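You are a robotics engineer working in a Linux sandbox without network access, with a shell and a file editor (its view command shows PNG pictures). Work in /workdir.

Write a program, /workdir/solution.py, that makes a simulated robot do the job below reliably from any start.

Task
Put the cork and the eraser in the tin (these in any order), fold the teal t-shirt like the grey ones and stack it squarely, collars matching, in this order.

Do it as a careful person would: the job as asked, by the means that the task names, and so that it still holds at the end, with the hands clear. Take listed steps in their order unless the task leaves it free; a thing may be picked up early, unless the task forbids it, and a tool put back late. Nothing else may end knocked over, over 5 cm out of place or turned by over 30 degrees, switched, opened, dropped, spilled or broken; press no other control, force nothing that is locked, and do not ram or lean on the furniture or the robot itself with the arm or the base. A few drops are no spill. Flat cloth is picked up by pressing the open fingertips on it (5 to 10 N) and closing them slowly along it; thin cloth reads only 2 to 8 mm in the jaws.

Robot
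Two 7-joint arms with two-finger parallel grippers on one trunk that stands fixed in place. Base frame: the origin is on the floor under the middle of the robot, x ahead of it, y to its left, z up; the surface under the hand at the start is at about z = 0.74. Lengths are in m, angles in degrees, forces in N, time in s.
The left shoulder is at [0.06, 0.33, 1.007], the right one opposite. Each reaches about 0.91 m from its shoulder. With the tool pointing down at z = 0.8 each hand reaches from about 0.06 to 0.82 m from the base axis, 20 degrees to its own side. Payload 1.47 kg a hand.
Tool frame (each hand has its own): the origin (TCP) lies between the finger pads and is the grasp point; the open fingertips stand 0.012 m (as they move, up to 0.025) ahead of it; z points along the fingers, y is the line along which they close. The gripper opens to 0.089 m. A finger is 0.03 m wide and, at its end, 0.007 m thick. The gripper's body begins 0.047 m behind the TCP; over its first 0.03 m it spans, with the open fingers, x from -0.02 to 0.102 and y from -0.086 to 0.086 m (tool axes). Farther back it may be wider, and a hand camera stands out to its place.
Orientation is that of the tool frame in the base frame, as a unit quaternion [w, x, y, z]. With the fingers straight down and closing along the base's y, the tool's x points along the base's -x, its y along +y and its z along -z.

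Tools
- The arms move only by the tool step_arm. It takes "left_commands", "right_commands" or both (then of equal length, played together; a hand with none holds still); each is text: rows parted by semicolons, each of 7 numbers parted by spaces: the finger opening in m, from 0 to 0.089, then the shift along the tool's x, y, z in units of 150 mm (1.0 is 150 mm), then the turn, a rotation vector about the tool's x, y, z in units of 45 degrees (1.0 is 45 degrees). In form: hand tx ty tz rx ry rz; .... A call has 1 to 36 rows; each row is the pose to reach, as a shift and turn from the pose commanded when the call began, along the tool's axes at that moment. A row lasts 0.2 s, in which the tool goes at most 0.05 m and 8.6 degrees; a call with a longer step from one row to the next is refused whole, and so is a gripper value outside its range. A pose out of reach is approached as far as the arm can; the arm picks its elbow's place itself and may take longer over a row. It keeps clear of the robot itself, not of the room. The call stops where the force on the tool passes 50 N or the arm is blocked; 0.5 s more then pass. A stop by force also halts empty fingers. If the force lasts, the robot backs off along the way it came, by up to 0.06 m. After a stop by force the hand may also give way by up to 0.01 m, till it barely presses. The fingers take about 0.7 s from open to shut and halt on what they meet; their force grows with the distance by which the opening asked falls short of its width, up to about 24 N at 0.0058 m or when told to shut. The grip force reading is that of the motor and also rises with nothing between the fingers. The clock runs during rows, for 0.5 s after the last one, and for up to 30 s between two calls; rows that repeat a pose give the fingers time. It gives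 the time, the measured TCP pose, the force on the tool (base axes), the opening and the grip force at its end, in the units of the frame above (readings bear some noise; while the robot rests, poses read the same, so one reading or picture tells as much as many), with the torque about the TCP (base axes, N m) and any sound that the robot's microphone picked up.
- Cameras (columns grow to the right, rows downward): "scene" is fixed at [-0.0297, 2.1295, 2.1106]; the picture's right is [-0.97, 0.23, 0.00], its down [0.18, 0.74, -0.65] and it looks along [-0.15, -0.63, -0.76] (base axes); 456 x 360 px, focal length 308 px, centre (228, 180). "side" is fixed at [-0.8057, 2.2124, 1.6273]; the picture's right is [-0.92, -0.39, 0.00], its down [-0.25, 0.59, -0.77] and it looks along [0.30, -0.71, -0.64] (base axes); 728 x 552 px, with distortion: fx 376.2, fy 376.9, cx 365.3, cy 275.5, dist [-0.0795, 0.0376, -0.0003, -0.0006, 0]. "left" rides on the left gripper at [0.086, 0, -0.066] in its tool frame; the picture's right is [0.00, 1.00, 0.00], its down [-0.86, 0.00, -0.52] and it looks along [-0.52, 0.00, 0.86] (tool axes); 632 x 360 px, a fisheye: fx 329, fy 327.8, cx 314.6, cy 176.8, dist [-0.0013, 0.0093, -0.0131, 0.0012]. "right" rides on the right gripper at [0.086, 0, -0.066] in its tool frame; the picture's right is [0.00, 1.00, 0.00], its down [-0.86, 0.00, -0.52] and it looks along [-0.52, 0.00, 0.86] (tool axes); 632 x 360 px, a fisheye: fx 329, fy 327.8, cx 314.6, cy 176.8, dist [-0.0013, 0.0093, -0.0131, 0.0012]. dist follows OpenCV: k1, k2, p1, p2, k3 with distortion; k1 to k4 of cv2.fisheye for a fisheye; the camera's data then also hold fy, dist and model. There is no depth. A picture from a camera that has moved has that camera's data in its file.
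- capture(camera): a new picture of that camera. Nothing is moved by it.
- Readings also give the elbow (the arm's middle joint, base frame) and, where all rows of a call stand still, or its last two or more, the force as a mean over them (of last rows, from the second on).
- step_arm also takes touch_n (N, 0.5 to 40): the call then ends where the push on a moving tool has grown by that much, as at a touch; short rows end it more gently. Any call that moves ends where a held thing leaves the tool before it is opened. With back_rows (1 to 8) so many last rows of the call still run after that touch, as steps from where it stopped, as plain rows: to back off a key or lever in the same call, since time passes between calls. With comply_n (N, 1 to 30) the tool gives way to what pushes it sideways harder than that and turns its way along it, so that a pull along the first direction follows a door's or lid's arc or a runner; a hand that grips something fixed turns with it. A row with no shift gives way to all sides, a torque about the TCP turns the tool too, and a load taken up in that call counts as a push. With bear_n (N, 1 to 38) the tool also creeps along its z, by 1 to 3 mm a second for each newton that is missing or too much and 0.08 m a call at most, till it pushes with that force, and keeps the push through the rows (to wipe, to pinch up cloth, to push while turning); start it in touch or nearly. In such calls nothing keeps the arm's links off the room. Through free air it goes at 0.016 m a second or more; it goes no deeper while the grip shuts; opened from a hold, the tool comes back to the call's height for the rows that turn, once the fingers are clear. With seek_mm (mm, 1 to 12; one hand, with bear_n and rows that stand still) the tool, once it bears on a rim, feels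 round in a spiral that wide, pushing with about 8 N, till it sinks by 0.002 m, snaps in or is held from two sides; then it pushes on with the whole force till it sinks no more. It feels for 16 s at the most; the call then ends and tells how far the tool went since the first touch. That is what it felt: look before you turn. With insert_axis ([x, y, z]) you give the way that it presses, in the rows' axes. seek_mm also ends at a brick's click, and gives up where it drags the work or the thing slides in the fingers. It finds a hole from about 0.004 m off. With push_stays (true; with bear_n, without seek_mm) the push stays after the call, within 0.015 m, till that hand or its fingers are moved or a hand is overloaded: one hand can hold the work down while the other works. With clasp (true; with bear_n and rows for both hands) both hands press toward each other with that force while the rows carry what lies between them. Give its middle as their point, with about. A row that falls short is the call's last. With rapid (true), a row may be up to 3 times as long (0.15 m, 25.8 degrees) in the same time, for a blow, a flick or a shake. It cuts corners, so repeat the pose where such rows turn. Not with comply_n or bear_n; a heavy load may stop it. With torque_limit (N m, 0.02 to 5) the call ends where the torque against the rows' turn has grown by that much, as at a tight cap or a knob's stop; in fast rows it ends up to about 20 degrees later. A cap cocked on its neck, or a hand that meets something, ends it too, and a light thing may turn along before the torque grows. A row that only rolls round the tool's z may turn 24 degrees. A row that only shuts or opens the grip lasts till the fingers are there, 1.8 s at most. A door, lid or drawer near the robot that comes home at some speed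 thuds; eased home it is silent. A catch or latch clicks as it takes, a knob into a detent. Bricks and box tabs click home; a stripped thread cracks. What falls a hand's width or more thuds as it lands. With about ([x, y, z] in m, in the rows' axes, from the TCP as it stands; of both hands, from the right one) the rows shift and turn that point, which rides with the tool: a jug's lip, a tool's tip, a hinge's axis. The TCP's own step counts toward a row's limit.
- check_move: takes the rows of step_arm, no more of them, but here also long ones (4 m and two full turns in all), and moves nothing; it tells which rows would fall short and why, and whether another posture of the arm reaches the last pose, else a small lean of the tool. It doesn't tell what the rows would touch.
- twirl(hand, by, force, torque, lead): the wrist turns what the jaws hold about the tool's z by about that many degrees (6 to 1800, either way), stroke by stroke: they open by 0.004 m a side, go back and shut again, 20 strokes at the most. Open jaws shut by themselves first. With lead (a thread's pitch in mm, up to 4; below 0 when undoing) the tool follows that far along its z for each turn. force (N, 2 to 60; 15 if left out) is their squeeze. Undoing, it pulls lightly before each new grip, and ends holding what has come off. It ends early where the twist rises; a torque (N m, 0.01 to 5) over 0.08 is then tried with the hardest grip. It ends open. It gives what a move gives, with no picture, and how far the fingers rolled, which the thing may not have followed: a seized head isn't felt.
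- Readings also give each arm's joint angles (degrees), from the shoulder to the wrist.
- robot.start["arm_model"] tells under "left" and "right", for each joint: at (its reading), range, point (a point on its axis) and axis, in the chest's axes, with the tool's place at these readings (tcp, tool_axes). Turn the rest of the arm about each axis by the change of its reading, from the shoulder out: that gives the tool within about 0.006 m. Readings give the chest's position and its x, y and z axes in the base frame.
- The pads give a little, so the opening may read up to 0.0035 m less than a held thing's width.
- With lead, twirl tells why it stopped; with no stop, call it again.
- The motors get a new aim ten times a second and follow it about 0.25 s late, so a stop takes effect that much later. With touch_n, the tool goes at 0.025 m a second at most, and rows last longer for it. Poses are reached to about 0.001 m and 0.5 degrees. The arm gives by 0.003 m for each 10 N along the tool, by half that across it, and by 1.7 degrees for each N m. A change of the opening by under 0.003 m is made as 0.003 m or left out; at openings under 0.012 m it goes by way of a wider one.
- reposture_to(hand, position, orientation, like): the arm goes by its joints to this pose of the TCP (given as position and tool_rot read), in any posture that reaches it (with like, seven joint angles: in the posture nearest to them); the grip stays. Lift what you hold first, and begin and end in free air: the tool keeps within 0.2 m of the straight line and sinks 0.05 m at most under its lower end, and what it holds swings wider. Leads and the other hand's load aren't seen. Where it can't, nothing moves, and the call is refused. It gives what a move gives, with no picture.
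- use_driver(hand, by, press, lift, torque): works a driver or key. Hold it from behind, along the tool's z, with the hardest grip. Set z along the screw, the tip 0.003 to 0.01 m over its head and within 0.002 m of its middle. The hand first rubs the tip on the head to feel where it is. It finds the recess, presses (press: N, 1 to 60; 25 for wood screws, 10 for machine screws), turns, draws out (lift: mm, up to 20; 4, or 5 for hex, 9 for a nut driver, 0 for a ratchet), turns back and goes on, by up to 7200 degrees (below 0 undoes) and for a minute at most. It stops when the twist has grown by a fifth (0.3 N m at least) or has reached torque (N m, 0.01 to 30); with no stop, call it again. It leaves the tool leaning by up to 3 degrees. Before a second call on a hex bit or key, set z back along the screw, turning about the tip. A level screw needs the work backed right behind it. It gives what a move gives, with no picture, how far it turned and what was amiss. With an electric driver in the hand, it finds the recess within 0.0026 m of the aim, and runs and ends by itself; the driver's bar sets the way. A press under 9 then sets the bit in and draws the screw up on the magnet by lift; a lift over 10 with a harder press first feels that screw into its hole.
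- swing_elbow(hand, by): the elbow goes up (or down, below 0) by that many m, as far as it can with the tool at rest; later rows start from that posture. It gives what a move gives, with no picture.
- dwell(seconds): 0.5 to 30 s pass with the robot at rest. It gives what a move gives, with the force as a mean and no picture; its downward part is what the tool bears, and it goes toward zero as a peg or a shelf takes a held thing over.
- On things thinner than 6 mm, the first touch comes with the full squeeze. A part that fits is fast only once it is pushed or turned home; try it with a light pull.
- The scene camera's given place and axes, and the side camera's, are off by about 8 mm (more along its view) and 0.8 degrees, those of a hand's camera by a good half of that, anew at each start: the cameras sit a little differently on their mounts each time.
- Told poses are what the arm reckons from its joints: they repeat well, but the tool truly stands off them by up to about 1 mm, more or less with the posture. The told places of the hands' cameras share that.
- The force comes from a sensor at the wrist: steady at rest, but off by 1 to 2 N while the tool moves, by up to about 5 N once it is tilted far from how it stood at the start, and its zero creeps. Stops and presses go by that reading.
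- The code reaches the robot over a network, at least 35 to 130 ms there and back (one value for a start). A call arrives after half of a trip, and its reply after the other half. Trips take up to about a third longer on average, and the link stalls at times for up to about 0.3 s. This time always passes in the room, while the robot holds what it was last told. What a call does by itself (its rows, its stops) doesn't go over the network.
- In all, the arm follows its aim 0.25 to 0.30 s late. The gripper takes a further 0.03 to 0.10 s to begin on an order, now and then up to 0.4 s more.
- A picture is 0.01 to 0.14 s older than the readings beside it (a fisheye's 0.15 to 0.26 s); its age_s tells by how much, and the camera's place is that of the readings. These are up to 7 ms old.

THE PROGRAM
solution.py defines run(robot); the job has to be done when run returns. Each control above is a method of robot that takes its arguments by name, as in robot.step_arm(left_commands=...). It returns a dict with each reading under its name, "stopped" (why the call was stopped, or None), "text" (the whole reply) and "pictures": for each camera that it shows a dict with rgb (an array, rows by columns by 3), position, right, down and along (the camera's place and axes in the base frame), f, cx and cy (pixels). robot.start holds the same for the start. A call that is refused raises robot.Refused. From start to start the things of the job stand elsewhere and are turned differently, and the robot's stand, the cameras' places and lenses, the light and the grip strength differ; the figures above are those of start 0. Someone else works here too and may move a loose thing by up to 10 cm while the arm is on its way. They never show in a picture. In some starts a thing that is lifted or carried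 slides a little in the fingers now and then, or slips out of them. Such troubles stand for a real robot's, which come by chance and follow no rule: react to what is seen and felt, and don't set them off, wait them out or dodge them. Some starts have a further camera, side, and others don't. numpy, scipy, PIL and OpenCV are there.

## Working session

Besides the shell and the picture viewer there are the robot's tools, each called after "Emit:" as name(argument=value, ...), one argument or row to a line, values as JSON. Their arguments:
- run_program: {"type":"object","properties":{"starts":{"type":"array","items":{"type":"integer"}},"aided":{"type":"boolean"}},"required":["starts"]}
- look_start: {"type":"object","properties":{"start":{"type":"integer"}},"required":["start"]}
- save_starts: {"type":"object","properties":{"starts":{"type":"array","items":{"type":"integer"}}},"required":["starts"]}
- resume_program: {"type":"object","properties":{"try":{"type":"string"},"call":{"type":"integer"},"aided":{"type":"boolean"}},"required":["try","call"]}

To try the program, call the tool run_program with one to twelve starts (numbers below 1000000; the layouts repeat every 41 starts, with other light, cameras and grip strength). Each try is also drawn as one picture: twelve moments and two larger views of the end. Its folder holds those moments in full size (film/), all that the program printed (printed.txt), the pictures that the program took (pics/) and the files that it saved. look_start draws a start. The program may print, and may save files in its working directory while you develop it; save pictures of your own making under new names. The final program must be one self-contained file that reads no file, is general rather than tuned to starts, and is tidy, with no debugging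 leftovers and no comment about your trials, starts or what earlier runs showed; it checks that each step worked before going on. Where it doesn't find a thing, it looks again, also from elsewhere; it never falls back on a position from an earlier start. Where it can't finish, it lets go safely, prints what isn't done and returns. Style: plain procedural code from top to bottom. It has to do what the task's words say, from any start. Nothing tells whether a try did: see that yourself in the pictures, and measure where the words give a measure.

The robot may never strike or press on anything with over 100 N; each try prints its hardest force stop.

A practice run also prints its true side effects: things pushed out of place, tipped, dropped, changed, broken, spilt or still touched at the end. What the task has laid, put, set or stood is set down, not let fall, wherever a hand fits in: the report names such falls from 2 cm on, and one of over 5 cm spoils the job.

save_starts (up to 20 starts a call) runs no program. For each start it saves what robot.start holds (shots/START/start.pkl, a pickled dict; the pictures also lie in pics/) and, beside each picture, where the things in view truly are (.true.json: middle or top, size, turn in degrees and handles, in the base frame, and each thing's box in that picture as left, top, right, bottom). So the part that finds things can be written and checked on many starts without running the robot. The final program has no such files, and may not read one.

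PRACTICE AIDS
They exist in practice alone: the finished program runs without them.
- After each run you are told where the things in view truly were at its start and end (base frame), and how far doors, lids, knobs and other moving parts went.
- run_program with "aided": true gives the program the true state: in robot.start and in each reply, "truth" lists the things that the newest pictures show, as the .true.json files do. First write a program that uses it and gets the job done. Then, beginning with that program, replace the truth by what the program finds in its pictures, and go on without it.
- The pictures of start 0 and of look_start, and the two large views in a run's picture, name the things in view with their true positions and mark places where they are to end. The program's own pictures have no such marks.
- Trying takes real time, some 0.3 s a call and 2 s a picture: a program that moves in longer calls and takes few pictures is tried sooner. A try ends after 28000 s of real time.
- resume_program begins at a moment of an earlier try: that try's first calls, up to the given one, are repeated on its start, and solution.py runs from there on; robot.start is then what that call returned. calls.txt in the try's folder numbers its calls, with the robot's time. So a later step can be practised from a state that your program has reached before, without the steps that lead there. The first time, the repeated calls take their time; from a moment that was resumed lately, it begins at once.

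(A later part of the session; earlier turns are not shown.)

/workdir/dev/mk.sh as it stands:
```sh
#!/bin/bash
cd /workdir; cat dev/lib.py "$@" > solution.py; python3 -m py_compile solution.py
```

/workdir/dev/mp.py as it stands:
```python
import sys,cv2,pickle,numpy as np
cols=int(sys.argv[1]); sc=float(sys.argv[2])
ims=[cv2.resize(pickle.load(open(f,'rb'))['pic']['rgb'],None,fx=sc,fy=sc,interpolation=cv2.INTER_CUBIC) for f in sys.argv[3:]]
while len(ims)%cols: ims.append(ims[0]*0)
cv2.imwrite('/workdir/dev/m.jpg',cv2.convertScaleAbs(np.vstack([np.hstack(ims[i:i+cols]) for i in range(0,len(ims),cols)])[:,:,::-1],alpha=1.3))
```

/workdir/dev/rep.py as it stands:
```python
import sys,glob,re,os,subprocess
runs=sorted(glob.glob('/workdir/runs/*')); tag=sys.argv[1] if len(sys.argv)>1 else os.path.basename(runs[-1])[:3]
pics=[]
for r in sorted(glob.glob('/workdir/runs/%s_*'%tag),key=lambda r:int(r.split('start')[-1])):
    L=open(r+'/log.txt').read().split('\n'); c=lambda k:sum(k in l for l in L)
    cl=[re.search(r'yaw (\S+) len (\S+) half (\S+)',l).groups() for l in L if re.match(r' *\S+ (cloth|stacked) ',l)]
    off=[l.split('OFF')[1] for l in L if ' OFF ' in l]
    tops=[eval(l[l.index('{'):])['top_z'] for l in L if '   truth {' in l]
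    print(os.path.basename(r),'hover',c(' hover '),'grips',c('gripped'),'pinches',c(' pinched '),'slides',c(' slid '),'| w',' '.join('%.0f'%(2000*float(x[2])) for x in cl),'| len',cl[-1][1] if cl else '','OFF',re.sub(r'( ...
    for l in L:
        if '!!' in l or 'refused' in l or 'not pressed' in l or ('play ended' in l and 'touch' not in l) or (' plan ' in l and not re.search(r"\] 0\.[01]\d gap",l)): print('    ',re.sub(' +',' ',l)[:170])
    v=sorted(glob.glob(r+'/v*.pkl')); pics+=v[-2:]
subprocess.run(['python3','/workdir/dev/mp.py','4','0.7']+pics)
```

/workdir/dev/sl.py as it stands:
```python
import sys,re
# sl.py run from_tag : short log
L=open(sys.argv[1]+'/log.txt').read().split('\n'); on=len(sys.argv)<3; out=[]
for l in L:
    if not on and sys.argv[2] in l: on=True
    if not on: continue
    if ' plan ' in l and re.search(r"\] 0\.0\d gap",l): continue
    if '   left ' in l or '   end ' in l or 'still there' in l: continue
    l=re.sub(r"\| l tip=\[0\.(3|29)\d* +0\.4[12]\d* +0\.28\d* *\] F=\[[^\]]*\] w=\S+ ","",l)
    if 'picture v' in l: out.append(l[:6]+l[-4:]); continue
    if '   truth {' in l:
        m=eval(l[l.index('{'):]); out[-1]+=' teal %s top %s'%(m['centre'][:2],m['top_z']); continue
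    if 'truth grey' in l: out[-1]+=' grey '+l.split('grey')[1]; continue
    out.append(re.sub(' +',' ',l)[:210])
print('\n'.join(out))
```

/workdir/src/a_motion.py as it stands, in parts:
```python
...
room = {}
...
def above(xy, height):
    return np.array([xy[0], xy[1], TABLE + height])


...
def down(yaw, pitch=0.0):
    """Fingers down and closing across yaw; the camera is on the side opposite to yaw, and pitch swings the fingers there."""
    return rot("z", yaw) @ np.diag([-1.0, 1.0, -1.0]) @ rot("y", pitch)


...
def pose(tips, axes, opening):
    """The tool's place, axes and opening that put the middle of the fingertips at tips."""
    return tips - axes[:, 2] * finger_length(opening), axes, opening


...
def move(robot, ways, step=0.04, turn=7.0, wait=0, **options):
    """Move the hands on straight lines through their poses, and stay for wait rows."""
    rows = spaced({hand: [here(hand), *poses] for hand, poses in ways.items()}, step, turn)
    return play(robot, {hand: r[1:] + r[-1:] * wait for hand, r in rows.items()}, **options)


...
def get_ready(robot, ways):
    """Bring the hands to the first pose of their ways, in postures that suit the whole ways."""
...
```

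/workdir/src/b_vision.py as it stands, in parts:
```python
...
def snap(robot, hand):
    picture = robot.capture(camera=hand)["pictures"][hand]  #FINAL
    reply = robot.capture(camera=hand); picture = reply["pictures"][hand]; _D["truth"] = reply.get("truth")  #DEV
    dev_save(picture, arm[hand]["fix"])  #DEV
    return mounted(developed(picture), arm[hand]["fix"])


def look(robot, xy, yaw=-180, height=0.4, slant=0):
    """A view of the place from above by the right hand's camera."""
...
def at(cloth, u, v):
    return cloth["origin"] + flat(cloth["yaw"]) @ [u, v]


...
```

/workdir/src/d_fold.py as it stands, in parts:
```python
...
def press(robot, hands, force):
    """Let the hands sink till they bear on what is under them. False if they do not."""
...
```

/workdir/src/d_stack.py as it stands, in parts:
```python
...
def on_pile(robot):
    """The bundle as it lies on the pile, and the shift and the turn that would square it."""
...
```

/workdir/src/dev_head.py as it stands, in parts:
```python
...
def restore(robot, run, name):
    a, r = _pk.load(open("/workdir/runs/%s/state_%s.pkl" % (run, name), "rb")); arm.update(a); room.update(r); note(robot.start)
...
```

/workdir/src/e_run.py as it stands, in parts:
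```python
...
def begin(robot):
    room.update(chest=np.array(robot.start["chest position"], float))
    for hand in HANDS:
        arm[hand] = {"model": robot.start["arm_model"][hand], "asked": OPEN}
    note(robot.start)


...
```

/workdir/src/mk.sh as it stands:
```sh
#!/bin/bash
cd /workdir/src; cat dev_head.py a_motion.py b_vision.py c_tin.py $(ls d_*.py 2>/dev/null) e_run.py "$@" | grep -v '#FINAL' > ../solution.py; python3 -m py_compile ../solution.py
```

Emit:
run_program(
  starts=[1035,2077,3001,4102,5555,60],
  aided=true,
)

```text
start 1035: the program ran to its end; ended at 325 s after 174 calls; force stops 0; side effects: none; picture: runs/043_start1035/film.png
truly, at the start (base frame, m): cork middle [0.476, -0.197, 0.757], turned -148.0 degrees; tin top [0.789, -0.315, 0.744], turned -52.0 degrees; eraser middle [0.361, 0.322, 0.748], turned 40.0 degrees; teal t-shirt middle [0.521, 0.07, 0.742], its own corners (two of the hem, then the upper outer ends) [[0.29, -0.096, 0.742], [0.289, 0.237, 0.742], [0.636, 0.323, 0.743], [0.636, -0.182, 0.743]], the middle of its top edge [0.724, 0.07, 0.742], 100% lying open; folded grey t-shirt middle [0.43, -0.354, 0.771], turned -94.0 degrees; folded grey t-shirt middle [0.44, -0.355, 0.75], turned -97.0 degrees; palette middle [0.393, 0.433, 0.749], turned -90.0 degrees; thimble cup middle [0.32, 0.431, 0.753], turned -90.0 degrees; model cradle middle [0.486, 0.46, 0.747], turned -90.0 degrees; wooden painting handle middle [0.398, 0.503, 0.768], turned -90.0 degrees; thimble cup middle [0.32, 0.493, 0.753], turned -90.0 degrees; coal store middle [0.582, 0.49, 0.774], turned -90.0 degrees
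truly, at the end (base frame, m): cork middle [0.814, -0.34, 0.761], turned -167.0 degrees; tin top [0.789, -0.315, 0.744], turned -52.0 degrees; eraser middle [0.771, -0.283, 0.752], turned 4.0 degrees; teal t-shirt middle [0.422, -0.352, 0.794], its own corners (two of the hem, then the upper outer ends) [[0.524, -0.321, 0.792], [0.514, -0.392, 0.789], [0.439, -0.319, 0.799], [0.445, -0.31, 0.806]], the middle of its top edge [0.529, -0.354, 0.789], 27% lying open; folded grey t-shirt middle [0.43, -0.354, 0.771], turned -94.0 degrees; thimble cup middle [0.32, 0.431, 0.753], turned -90.0 degrees; folded grey t-shirt middle [0.44, -0.355, 0.75], turned -97.0 degrees; thimble cup middle [0.32, 0.493, 0.753], turned -90.0 degrees; wooden painting handle middle [0.398, 0.503, 0.768], turned -90.0 degrees; palette middle [0.393, 0.433, 0.749], turned -90.0 degrees; model cradle middle [0.486, 0.46, 0.747], turned -90.0 degrees; purple brush middle [0.374, 0.616, 0.756], turned 1.0 degrees; drip tray middle [0.315, 0.629, 0.746], turned -90.0 degrees; coal store middle [0.582, 0.49, 0.774], turned -90.0 degrees

start 2077: the program ran to its end; ended at 307 s after 164 calls; force stops 0; side effects: none; picture: runs/043_start2077/film.png
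truly, at the start (base frame, m): cork middle [0.444, -0.175, 0.757], turned -88.0 degrees; tin top [0.723, -0.33, 0.744], turned -90.0 degrees; eraser middle [0.453, 0.243, 0.748], turned -109.0 degrees; teal t-shirt middle [0.571, 0.02, 0.742], its own corners (two of the hem, then the upper outer ends) [[0.34, -0.146, 0.742], [0.339, 0.187, 0.742], [0.686, 0.273, 0.743], [0.686, -0.232, 0.743]], the middle of its top edge [0.774, 0.02, 0.742], 100% lying open; folded grey t-shirt middle [0.505, -0.376, 0.771], turned -92.0 degrees; folded grey t-shirt middle [0.515, -0.375, 0.75], turned -94.0 degrees; thimble cup middle [0.37, 0.381, 0.753], turned -90.0 degrees; palette middle [0.443, 0.383, 0.749], turned -90.0 degrees
truly, at the end (base frame, m): cork middle [0.732, -0.362, 0.761], turned -113.0 degrees; tin top [0.724, -0.33, 0.744], turned -91.0 degrees; eraser middle [0.725, -0.295, 0.752], turned -178.0 degrees; teal t-shirt middle [0.499, -0.372, 0.794], its own corners (two of the hem, then the upper outer ends) [[0.596, -0.346, 0.792], [0.586, -0.407, 0.791], [0.525, -0.316, 0.803], [0.522, -0.328, 0.798]], the middle of its top edge [0.604, -0.376, 0.788], 27% lying open; thimble cup middle [0.37, 0.443, 0.753], turned -90.0 degrees; thimble cup middle [0.37, 0.381, 0.753], turned -90.0 degrees; folded grey t-shirt middle [0.505, -0.376, 0.771], turned -92.0 degrees; wooden painting handle middle [0.448, 0.453, 0.768], turned -90.0 degrees; folded grey t-shirt middle [0.515, -0.375, 0.75], turned -94.0 degrees; palette middle [0.443, 0.383, 0.749], turned -90.0 degrees; drip tray middle [0.365, 0.579, 0.746], turned -90.0 degrees; purple brush middle [0.424, 0.566, 0.756], turned 1.0 degrees; model cradle middle [0.536, 0.41, 0.747], turned -90.0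 degrees; coal store middle [0.632, 0.44, 0.774], turned -90.0 degrees

start 3001: the program ran to its end; ended at 301 s after 163 calls; force stops 0; side effects: none; picture: runs/043_start3001/film.png
truly, at the start (base frame, m): cork middle [0.326, -0.187, 0.757], turned -97.0 degrees; tin top [0.68, -0.417, 0.744], turned -80.0 degrees; eraser middle [0.427, 0.25, 0.748], turned 134.0 degrees; teal t-shirt middle [0.521, 0.02, 0.742], its own corners (two of the hem, then the upper outer ends) [[0.29, -0.147, 0.742], [0.29, 0.186, 0.742], [0.636, 0.272, 0.743], [0.636, -0.232, 0.743]], the middle of its top edge [0.724, 0.02, 0.742], 100% lying open; folded grey t-shirt middle [0.441, -0.372, 0.771], turned -90.0 degrees; folded grey t-shirt middle [0.451, -0.369, 0.75], turned -93.0 degrees; palette middle [0.393, 0.383, 0.749], turned -90.0 degrees; thimble cup middle [0.32, 0.381, 0.753], turned -90.0 degrees
truly, at the end (base frame, m): cork middle [0.693, -0.448, 0.761], turned -135.0 degrees; tin top [0.68, -0.417, 0.744], turned -80.0 degrees; eraser middle [0.675, -0.38, 0.752], turned -5.0 degrees; teal t-shirt middle [0.43, -0.367, 0.794], its own corners (two of the hem, then the upper outer ends) [[0.526, -0.324, 0.791], [0.52, -0.401, 0.79], [0.468, -0.325, 0.804], [0.449, -0.304, 0.8]], the middle of its top edge [0.537, -0.365, 0.787], 28% lying open; folded grey t-shirt middle [0.441, -0.374, 0.771], turned -90.0 degrees; thimble cup middle [0.32, 0.443, 0.753], turned -90.0 degrees; thimble cup middle [0.32, 0.381, 0.753], turned -90.0 degrees; wooden painting handle middle [0.398, 0.453, 0.768], turned -90.0 degrees; folded grey t-shirt middle [0.451, -0.369, 0.75], turned -93.0 degrees; palette middle [0.393, 0.383, 0.749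], turned -90.0 degrees; purple brush middle [0.374, 0.566, 0.756], turned 1.0 degrees; drip tray middle [0.315, 0.579, 0.746], turned -90.0 degrees; model cradle middle [0.486, 0.41, 0.747], turned -90.0 degrees; coal store middle [0.582, 0.44, 0.774], turned -90.0 degrees

start 4102: the program ran to its end; ended at 300 s after 163 calls; force stops 0; side effects: none; picture: runs/043_start4102/film.png
truly, at the start (base frame, m): cork middle [0.505, -0.217, 0.757], turned -6.0 degrees; tin top [0.695, -0.352, 0.744], turned -79.0 degrees; eraser middle [0.407, 0.319, 0.748], turned 170.0 degrees; teal t-shirt middle [0.521, 0.02, 0.742], its own corners (two of the hem, then the upper outer ends) [[0.29, -0.146, 0.742], [0.289, 0.187, 0.742], [0.636, 0.273, 0.743], [0.636, -0.232, 0.743]], the middle of its top edge [0.724, 0.02, 0.742], 100% lying open; folded grey t-shirt middle [0.438, -0.415, 0.771], turned -95.0 degrees; folded grey t-shirt middle [0.448, -0.417, 0.75], turned -98.0 degrees; tin middle [0.695, -0.352, 0.75], turned -79.0 degrees; palette middle [0.393, 0.383, 0.749], turned -90.0 degrees; thimble cup middle [0.32, 0.381, 0.753], turned -90.0 degrees; model cradle middle [0.486, 0.41, 0.747], turned -90.0 degrees; wooden painting handle middle [0.398, 0.453, 0.768], turned -90.0 degrees; coal store middle [0.582, 0.44, 0.774], turned -90.0 degrees
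truly, at the end (base frame, m): cork middle [0.7, -0.383, 0.761], turned -16.0 degrees; tin top [0.695, -0.352, 0.744], turned -79.0 degrees; eraser middle [0.689, -0.313, 0.752], turned 91.0 degrees; teal t-shirt middle [0.429, -0.415, 0.793], its own corners (two of the hem, then the upper outer ends) [[0.528, -0.39, 0.791], [0.514, -0.451, 0.79], [0.46, -0.374, 0.801], [0.449, -0.364, 0.805]], the middle of its top edge [0.54, -0.416, 0.786], 29% lying open; thimble cup middle [0.32, 0.443, 0.753], turned -90.0 degrees; thimble cup middle [0.32, 0.381, 0.753], turned -90.0 degrees; wooden painting handle middle [0.398, 0.453, 0.768], turned -90.0 degrees; folded grey t-shirt middle [0.438, -0.415, 0.771], turned -95.0 degrees; palette middle [0.393, 0.383, 0.749], turned -90.0 degrees; folded grey t-shirt middle [0.448, -0.417, 0.75], turned -98.0 degrees; purple brush middle [0.374, 0.566, 0.756], turned 1.0 degrees; drip tray middle [0.315, 0.579, 0.746], turned -90.0 degrees; model cradle middle [0.486, 0.41, 0.747], turned -90.0 degrees; coal store middle [0.582, 0.44, 0.774], turned -90.0 degrees; tin middle [0.695, -0.352, 0.75], turned -79.0 degrees

start 5555: the program ran to its end; ended at 299 s after 162 calls; force stops 0; side effects: none; picture: runs/043_start5555/film.png
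truly, at the start (base frame, m): cork middle [0.42, -0.122, 0.757], turned -55.0 degrees; tin top [0.697, -0.286, 0.744], turned -91.0 degrees; eraser middle [0.256, 0.272, 0.748], turned -64.0 degrees; teal t-shirt middle [0.471, 0.07, 0.742], its own corners (two of the hem, then the upper outer ends) [[0.24, -0.097, 0.742], [0.24, 0.236, 0.742], [0.586, 0.322, 0.743], [0.586, -0.182, 0.743]], the middle of its top edge [0.674, 0.07, 0.742], 100% lying open; folded grey t-shirt middle [0.375, -0.337, 0.771], turned -78.0 degrees; folded grey t-shirt middle [0.385, -0.324, 0.75], turned -81.0 degrees; palette middle [0.343, 0.433, 0.749], turned -90.0 degrees; model cradle middle [0.436, 0.46, 0.747], turned -90.0 degrees; tin middle [0.697, -0.286, 0.75], turned -91.0 degrees; thimble cup middle [0.27, 0.431, 0.753], turned -90.0 degrees; coal store middle [0.532, 0.49, 0.774], turned -90.0 degrees; wooden painting handle middle [0.348, 0.503, 0.768], turned -90.0 degrees
truly, at the end (base frame, m): cork middle [0.697, -0.317, 0.761], turned -83.0 degrees; tin top [0.697, -0.286, 0.744], turned -91.0 degrees; eraser middle [0.696, -0.247, 0.752], turned -172.0 degrees; teal t-shirt middle [0.369, -0.342, 0.794], its own corners (two of the hem, then the upper outer ends) [[0.456, -0.303, 0.793], [0.457, -0.352, 0.789], [0.389, -0.292, 0.799], [0.384, -0.278, 0.805]], the middle of its top edge [0.474, -0.31, 0.787], 26% lying open; folded grey t-shirt middle [0.375, -0.337, 0.771], turned -78.0 degrees; folded grey t-shirt middle [0.385, -0.324, 0.75], turned -81.0 degrees; thimble cup middle [0.27, 0.431, 0.753], turned -90.0 degrees; wooden painting handle middle [0.348, 0.503, 0.768], turned -90.0 degrees; palette middle [0.343, 0.433, 0.749], turned -90.0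 degrees; thimble cup middle [0.27, 0.493, 0.753], turned -90.0 degrees; model cradle middle [0.436, 0.46, 0.747], turned -90.0 degrees; purple brush middle [0.324, 0.616, 0.756], turned 1.0 degrees; coal store middle [0.532, 0.49, 0.774], turned -90.0 degrees; drip tray middle [0.265, 0.629, 0.746], turned -90.0 degrees; tin middle [0.697, -0.286, 0.75], turned -91.0 degrees

start 60: the program ran to its end; ended at 305 s after 164 calls; force stops 0; side effects: none; picture: runs/043_start60/film.png
truly, at the start (base frame, m): cork middle [0.479, -0.307, 0.757], turned -143.0 degrees; tin top [0.665, -0.447, 0.744], turned -74.0 degrees; eraser middle [0.447, 0.236, 0.748], turned -69.0 degrees; teal t-shirt middle [0.471, -0.03, 0.742], its own corners (two of the hem, then the upper outer ends) [[0.24, -0.197, 0.742], [0.24, 0.136, 0.742], [0.586, 0.222, 0.743], [0.586, -0.282, 0.743]], the middle of its top edge [0.674, -0.03, 0.742], 100% lying open; folded grey t-shirt middle [0.4, -0.467, 0.771], turned -82.0 degrees; folded grey t-shirt middle [0.411, -0.457, 0.75], turned -84.0 degrees; palette middle [0.343, 0.333, 0.749], turned -90.0 degrees; model cradle middle [0.436, 0.36, 0.747], turned -90.0 degrees; coal store middle [0.532, 0.39, 0.774], turned -90.0 degrees; thimble cup middle [0.27, 0.331, 0.753], turned -90.0 degrees; wooden painting handle middle [0.348, 0.403, 0.768], turned -90.0 degrees; tin middle [0.665, -0.447, 0.75], turned -74.0 degrees; thimble cup middle [0.27, 0.393, 0.753], turned -90.0 degrees
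truly, at the end (base frame, m): cork middle [0.677, -0.475, 0.761], turned -159.0 degrees; tin top [0.665, -0.447, 0.744], turned -74.0 degrees; eraser middle [0.657, -0.407, 0.752], turned 172.0 degrees; teal t-shirt middle [0.392, -0.466, 0.794], its own corners (two of the hem, then the upper outer ends) [[0.484, -0.414, 0.795], [0.488, -0.489, 0.793], [0.424, -0.42, 0.805], [0.415, -0.407, 0.803]], the middle of its top edge [0.497, -0.446, 0.788], 28% lying open; wooden painting handle middle [0.348, 0.403, 0.768], turned -90.0 degrees; thimble cup middle [0.27, 0.393, 0.753], turned -90.0 degrees; purple brush middle [0.324, 0.516, 0.756], turned 1.0 degrees; thimble cup middle [0.27, 0.331, 0.753], turned -90.0 degrees; palette middle [0.343, 0.333, 0.749], turned -90.0 degrees; drip tray middle [0.265, 0.529, 0.746], turned -90.0 degrees; folded grey t-shirt middle [0.4, -0.467, 0.771], turned -82.0 degrees; model cradle middle [0.436, 0.36, 0.747], turned -90.0 degrees; folded grey t-shirt middle [0.411, -0.457, 0.75], turned -84.0 degrees; coal store middle [0.532, 0.39, 0.774], turned -90.0 degrees; red round brush middle [0.282, 0.722, 0.756], turned 1.0 degrees; red round brush middle [0.324, 0.722, 0.756], turned 1.0 degrees
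```

```bash
cd /workdir; python3 dev/rep.py
```

```text
043_start60 hover 2 grips 2 pinches 5 slides 2 | w 333 259 262 181 176 171 171 183 | len 0.2266 OFF  [-0.0005  0.0011] 0.7 top [0.818]
      38.8 play ended: short 0.0081 stopped in row 6 (right hand): the force on the tool changed by as much as was asked; the commanded pose now lies on the row's line, as far
      66.3 play ended: short 0.0081 stopped in row 6 (right hand): the force on the tool changed by as much as was asked; the commanded pose now lies on the row's line, as far
043_start1035 hover 2 grips 2 pinches 5 slides 3 | w 331 256 258 183 185 181 178 177 187 | len 0.2185 OFF  [0.0001 0.0009] 0.3 top [0.825]
      40.2 play ended: short 0.0080 stopped in row 7 (right hand): the force on the tool changed by as much as was asked; the commanded pose now lies on the row's line, as far
      47.0 plan ['right'] 1.01 gap 0.001 wall 0.067 faults 0.00 0.00
      47.0 plan ['right'] 1.01 gap 0.001 wall 0.067 faults 0.00 0.00
      67.6 play ended: short 0.0080 stopped in row 7 (right hand): the force on the tool changed by as much as was asked; the commanded pose now lies on the row's line, as far
043_start2077 hover 2 grips 2 pinches 5 slides 2 | w 332 253 255 180 180 182 181 187 | len 0.2182 OFF  [ 0.002  -0.0012] -1.5 top [0.824]
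      39.4 play ended: short 0.0078 stopped in row 7 (right hand): the force on the tool changed by as much as was asked; the commanded pose now lies on the row's line, as far
      64.7 play ended: short 0.0066 stopped in row 7 (right hand): the force on the tool changed by as much as was asked; the commanded pose now lies on the row's line, as far
043_start3001 hover 2 grips 2 pinches 5 slides 2 | w 332 257 259 181 184 180 176 189 | len 0.2241 OFF  [-0.0021  0.0047] 2.1 top [0.819]
      40.5 play ended: short 0.0074 stopped in row 7 (right hand): the force on the tool changed by as much as was asked; the commanded pose now lies on the row's line, as far
      67.4 play ended: short 0.0078 stopped in row 7 (right hand): the force on the tool changed by as much as was asked; the commanded pose now lies on the row's line, as far
043_start4102 hover 2 grips 2 pinches 5 slides 2 | w 332 253 254 191 192 193 194 195 | len 0.2250 OFF  [ 0.0009 -0.0016] -0.0 top [0.828]
      39.2 play ended: short 0.0075 stopped in row 7 (right hand): the force on the tool changed by as much as was asked; the commanded pose now lies on the row's line, as far
      67.5 play ended: short 0.0076 stopped in row 6 (right hand): the force on the tool changed by as much as was asked; the commanded pose now lies on the row's line, as far
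043_start5555 hover 2 grips 2 pinches 5 slides 2 | w 331 257 259 177 174 174 173 176 | len 0.2224 OFF  [ 0.0009 -0.0051] -0.3 top [0.824]
      38.0 play ended: short 0.0087 stopped in row 6 (right hand): the force on the tool changed by as much as was asked; the commanded pose now lies on the row's line, as far
      65.5 play ended: short 0.0071 stopped in row 6 (right hand): the force on the tool changed by as much as was asked; the commanded pose now lies on the row's line, as far
```

View /workdir/dev/m.jpg

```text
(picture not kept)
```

```bash
cd /workdir; for s in 4102 1035 60; do python3 dev/sl.py runs/043_start$s "checkpoint tin" | grep -o "v[0-9]* teal.*top [0-9.]*" | awk '{printf "%s:%s ", $1, $NF}'; echo; done; python3 dev/mp.py 2 1.5 $(ls runs/043_start4102/v*.pkl | tail -3) $(ls runs/043_start1035/v*.pkl | tail -1)
```

```text
v13:0.747 v14:0.747 v15:0.76 v16:0.76 v17:0.76 v18:0.76 v19:0.76 v20:0.772 v21:0.772 v22:0.772 v23:0.79 v24:0.777 v25:0.777 v26:0.777 v27:0.777 v28:0.777 v29:0.834 v30:0.828 v31:0.828 v32:0.828 
v13:0.747 v14:0.747 v15:0.761 v16:0.761 v17:0.761 v18:0.764 v19:0.764 v20:0.772 v21:0.772 v22:0.772 v23:0.784 v24:0.778 v25:0.778 v26:0.778 v27:0.777 v28:0.776 v29:0.776 v30:0.833 v31:0.825 v32:0.825 v33:0.825 
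v13:0.747 v14:0.747 v15:0.758 v16:0.758 v17:0.758 v18:0.76 v19:0.76 v20:0.774 v21:0.774 v22:0.776 v23:0.776 v24:0.776 v25:0.776 v26:0.775 v27:0.775 v28:0.775 v29:0.836 v30:0.818 v31:0.818 v32:0.818 
```

View /workdir/dev/m.jpg

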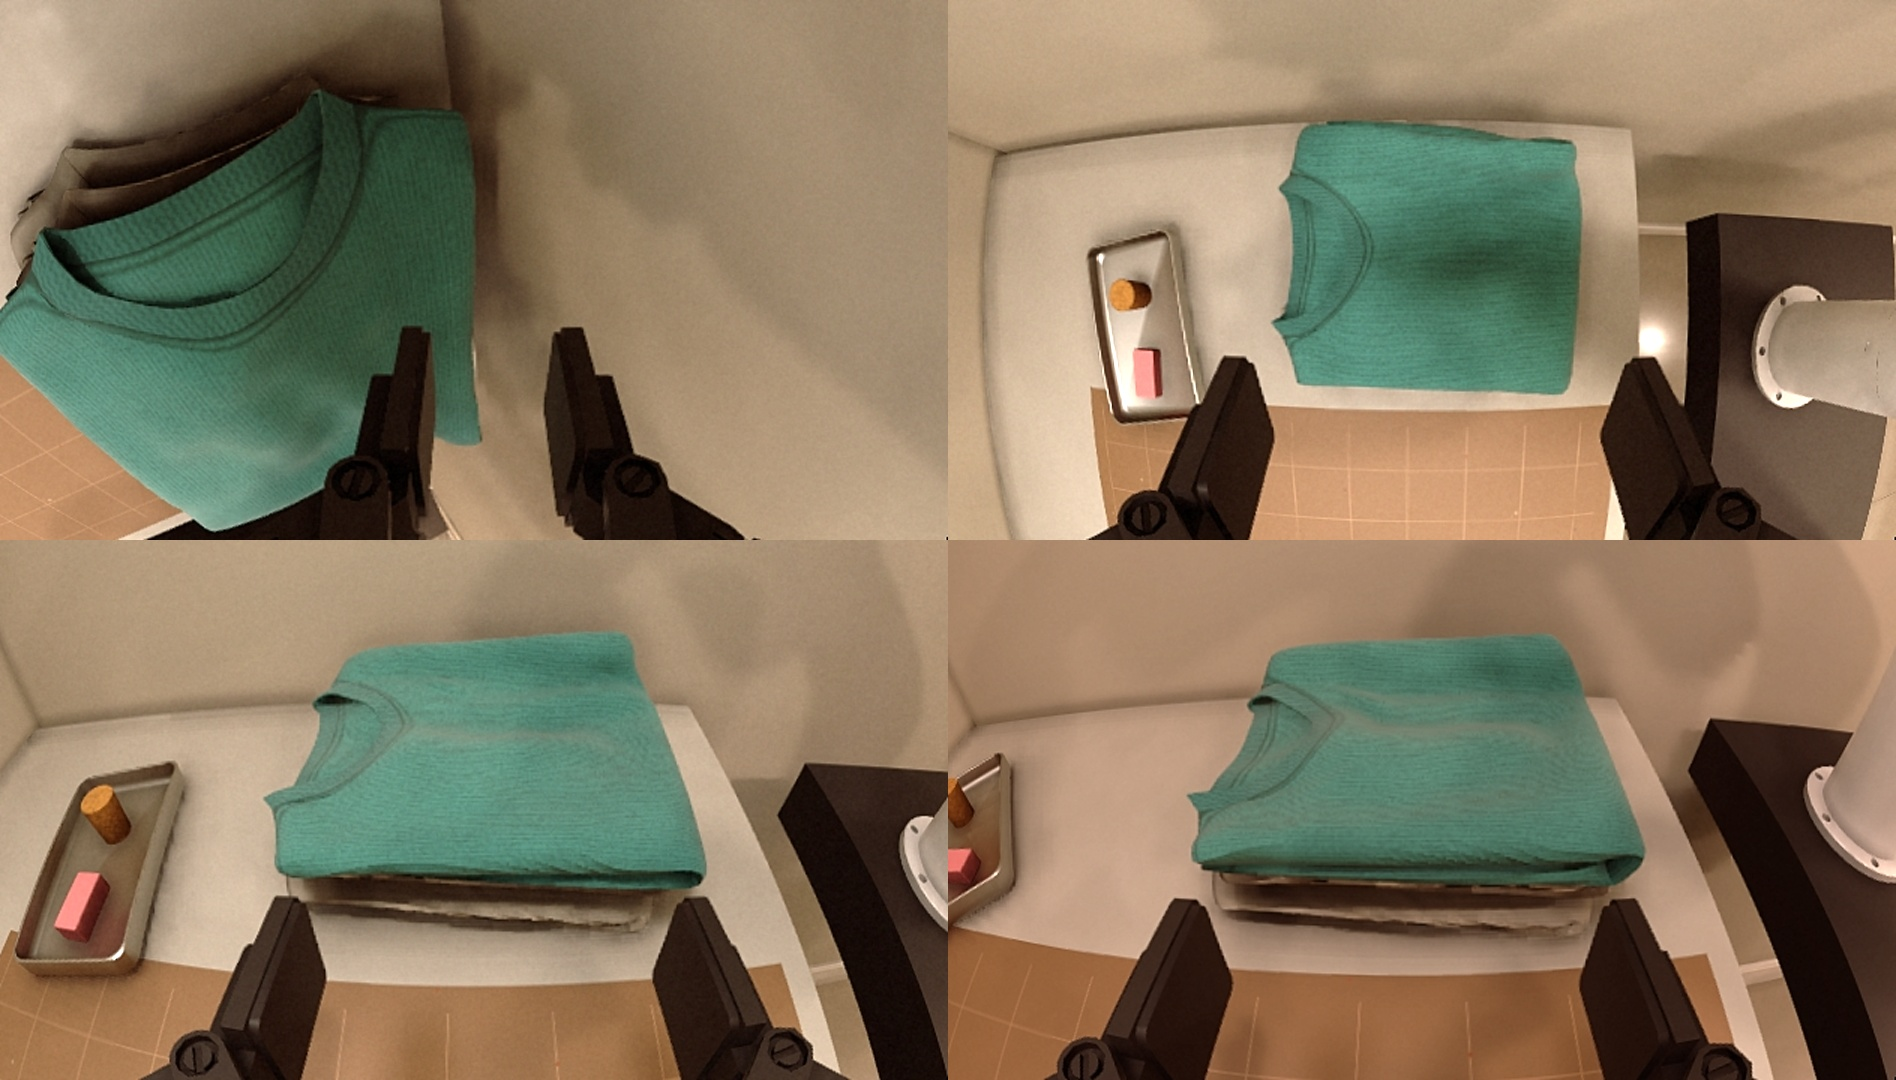

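```bash
cd /workdir/src; grep "checkpoint" ../runs/043_start4102/log.txt; tail -14 ../runs/043_start4102/calls.txt | tr '\n' ';'; grep -n "17[0-9]\.[0-9] s" ../runs/043_start4102/calls.txt | tr '\n' ';'; cat > x9.py <<'E'
def run(robot):
    begin(robot); restore(robot, "043_start4102", "drawn")
    pile = room["pile"]
    b, _, _ = on_pile(robot)
    for u, v, F in ((0.075, -0.075, 4), (0.16, -0.075, 4), (0.115, -0.075, 4), (0.075, 0.07, 4), (0.16, 0.07, 4), (0.115, -0.075, 9)):
        xy = at(b, u, v); axes = down(pile["yaw"] - 90)
        way = [pose(above(xy, 0.13), axes, 0.08), pose(above(xy, 0.06), axes, 0.08)]
        if u == 0.075 and v < 0: get_ready(robot, {"right": way})
        move(robot, {"right": way}, step=0.02)
        press(robot, ["right"], F)
        snap(robot, "right")
        move(robot, {"right": way[:1]}, step=0.02)
        snap(robot, "right")
    on_pile(robot)
    look(robot, room["pile"]["middle"], -270, 0.22, 45)
E
./mk.sh x9.py
```

```text
  18.4 == checkpoint survey
  74.2 == checkpoint tin
 172.5 == checkpoint strip
 227.9 == checkpoint bundle
 256.5 == checkpoint staged
 283.4 == checkpoint drawn
150 276.6 s capture;151 278.0 s step_arm;152 279.2 s step_arm;153 280.8 s step_arm;154 280.9 s capture;155 283.4 s step_arm;156 286.9 s reposture_to;157 289.4 s reposture_to;158 290.8 s step_arm;159 290.8 s capture;160 293.1 s reposture_to;161 293.2 s capture;162 294.3 s step_arm;163 299.6 s reposture_to;93:93 171.1 s reposture_to;94:94 172.5 s step_arm;95:95 172.6 s capture;96:96 177.0 s reposture_to;97:97 178.2 s step_arm;98:98 179.4 s step_arm;
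```

Emit:
resume_program(
  try="043_start4102",
  call=155,
  aided=true,
)

```text
start 4102: the program ran to its end; ended at 350 s after 45 calls; force stops 0; side effects: none; picture: runs/044_start4102/film.png
truly, at the start (base frame, m): cork middle [0.505, -0.217, 0.757], turned -6.0 degrees; tin top [0.695, -0.352, 0.744], turned -79.0 degrees; eraser middle [0.407, 0.319, 0.748], turned 170.0 degrees; teal t-shirt middle [0.521, 0.02, 0.742], its own corners (two of the hem, then the upper outer ends) [[0.29, -0.146, 0.742], [0.289, 0.187, 0.742], [0.636, 0.273, 0.743], [0.636, -0.232, 0.743]], the middle of its top edge [0.724, 0.02, 0.742], 100% lying open; folded grey t-shirt middle [0.438, -0.415, 0.771], turned -95.0 degrees; folded grey t-shirt middle [0.448, -0.417, 0.75], turned -98.0 degrees; tin middle [0.695, -0.352, 0.75], turned -79.0 degrees; palette middle [0.393, 0.383, 0.749], turned -90.0 degrees; thimble cup middle [0.32, 0.381, 0.753], turned -90.0 degrees; model cradle middle [0.486, 0.41, 0.747], turned -90.0 degrees; wooden painting handle middle [0.398, 0.453, 0.768], turned -90.0 degrees; coal store middle [0.582, 0.44, 0.774], turned -90.0 degrees
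truly, at the end (base frame, m): cork middle [0.7, -0.383, 0.761], turned -16.0 degrees; tin top [0.695, -0.352, 0.744], turned -79.0 degrees; eraser middle [0.689, -0.313, 0.752], turned 91.0 degrees; teal t-shirt middle [0.421, -0.404, 0.794], its own corners (two of the hem, then the upper outer ends) [[0.525, -0.389, 0.792], [0.508, -0.442, 0.788], [0.455, -0.364, 0.805], [0.443, -0.357, 0.803]], the middle of its top edge [0.527, -0.412, 0.789], 28% lying open; folded grey t-shirt middle [0.438, -0.415, 0.771], turned -95.0 degrees; folded grey t-shirt middle [0.448, -0.417, 0.75], turned -98.0 degrees; thimble cup middle [0.32, 0.443, 0.753], turned -90.0 degrees; thimble cup middle [0.32, 0.381, 0.753], turned -90.0 degrees; wooden painting handle middle [0.398, 0.453, 0.768], turned -90.0 degrees; tin middle [0.695, -0.352, 0.75], turned -79.0 degrees; palette middle [0.393, 0.383, 0.749], turned -90.0 degrees; purple brush middle [0.374, 0.566, 0.756], turned 1.0 degrees; drip tray middle [0.315, 0.579, 0.746], turned -90.0 degrees; model cradle middle [0.486, 0.41, 0.747], turned -90.0 degrees; coal store middle [0.582, 0.44, 0.774], turned -90.0 degrees
```

```bash
cd /workdir; R=$(ls -d runs/* | tail -1); python3 dev/sl.py $R | cut -c1-130; python3 dev/mp.py 2 1.2 $(ls $R/v*.pkl | sed -n '2p;4p') $(ls $R/v*.pkl | tail -2)
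```

```text
 290.6 v01 teal [0.429, -0.415] top 0.828 grey  [0.438, -0.415, 0.771] -95.0
 290.6 stacked [ 0.3265 -0.4086] yaw -4.0 len 0.2252 half 0.0976
 290.6 OFF [ 0.0009 -0.0015] -0.09111861978236213
 290.6 plan ['right'] 0.16 gap 0.365 wall 0.036 faults 0.00 0.16
 301.9 pressed | r tip=[ 0.3964 -0.4889 0.0544] F=[0.4 0.3 2.7] w=0.0800
 301.9 v02 teal [0.429, -0.415] top 0.81 grey  [0.438, -0.415, 0.771] -95.0
 303.4 v03 teal [0.429, -0.415] top 0.812 grey  [0.438, -0.415, 0.771] -95.0
 311.3 pressed | r tip=[ 0.482 -0.4933 0.0513] F=[-0.2 2.9 3.3] w=0.0800
 311.3 v04 teal [0.429, -0.415] top 0.813 grey  [0.438, -0.415, 0.771] -95.0
 312.8 v05 teal [0.429, -0.415] top 0.813 grey  [0.438, -0.415, 0.771] -95.0
 316.8 pressed | r tip=[ 0.4376 -0.4931 0.0543] F=[-1.6 3.4 2.5] w=0.0800
 316.8 v06 teal [0.429, -0.415] top 0.811 grey  [0.438, -0.415, 0.771] -95.0
 318.4 v07 teal [0.429, -0.415] top 0.813 grey  [0.438, -0.415, 0.771] -95.0
 325.2 pressed | r tip=[ 0.4059 -0.3445 0.0523] F=[-0.4 0.4 3.4] w=0.0805
 325.2 v08 teal [0.429, -0.415] top 0.813 grey  [0.438, -0.415, 0.771] -95.0
 326.7 v09 teal [0.429, -0.415] top 0.813 grey  [0.438, -0.415, 0.771] -95.0
 331.1 pressed | r tip=[ 0.4915 -0.3508 0.052 ] F=[-0.4 0.6 3.4] w=0.0805
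 331.1 v10 teal [0.429, -0.415] top 0.813 grey  [0.438, -0.415, 0.771] -95.0
 332.6 v11 teal [0.429, -0.415] top 0.813 grey  [0.438, -0.415, 0.771] -95.0
 339.5 pressed | r tip=[ 0.4366 -0.492 0.0497] F=[-0.6 0.9 8.8] w=0.0813
 339.5 v12 teal [0.429, -0.415] top 0.81 grey  [0.438, -0.415, 0.771] -95.0
 340.8 play ended: short 0.0265 stopped in row 4 (right hand): the held thing left the tool; the commanded pose is now the measure
 340.8 v13 teal [0.429, -0.415] top 0.812 grey  [0.438, -0.415, 0.771] -95.0
 347.6 v14 teal [0.421, -0.404] top 0.827 grey  [0.438, -0.415, 0.771] -95.0
 347.6 stacked [ 0.3228 -0.4053] yaw -3.1 len 0.2203 half 0.0980
 347.6 OFF [-0.0054 0.0032] 0.7664332996770145
 350.0 v15 teal [0.421, -0.404] top 0.827 grey  [0.438, -0.415, 0.771] -95.0
```

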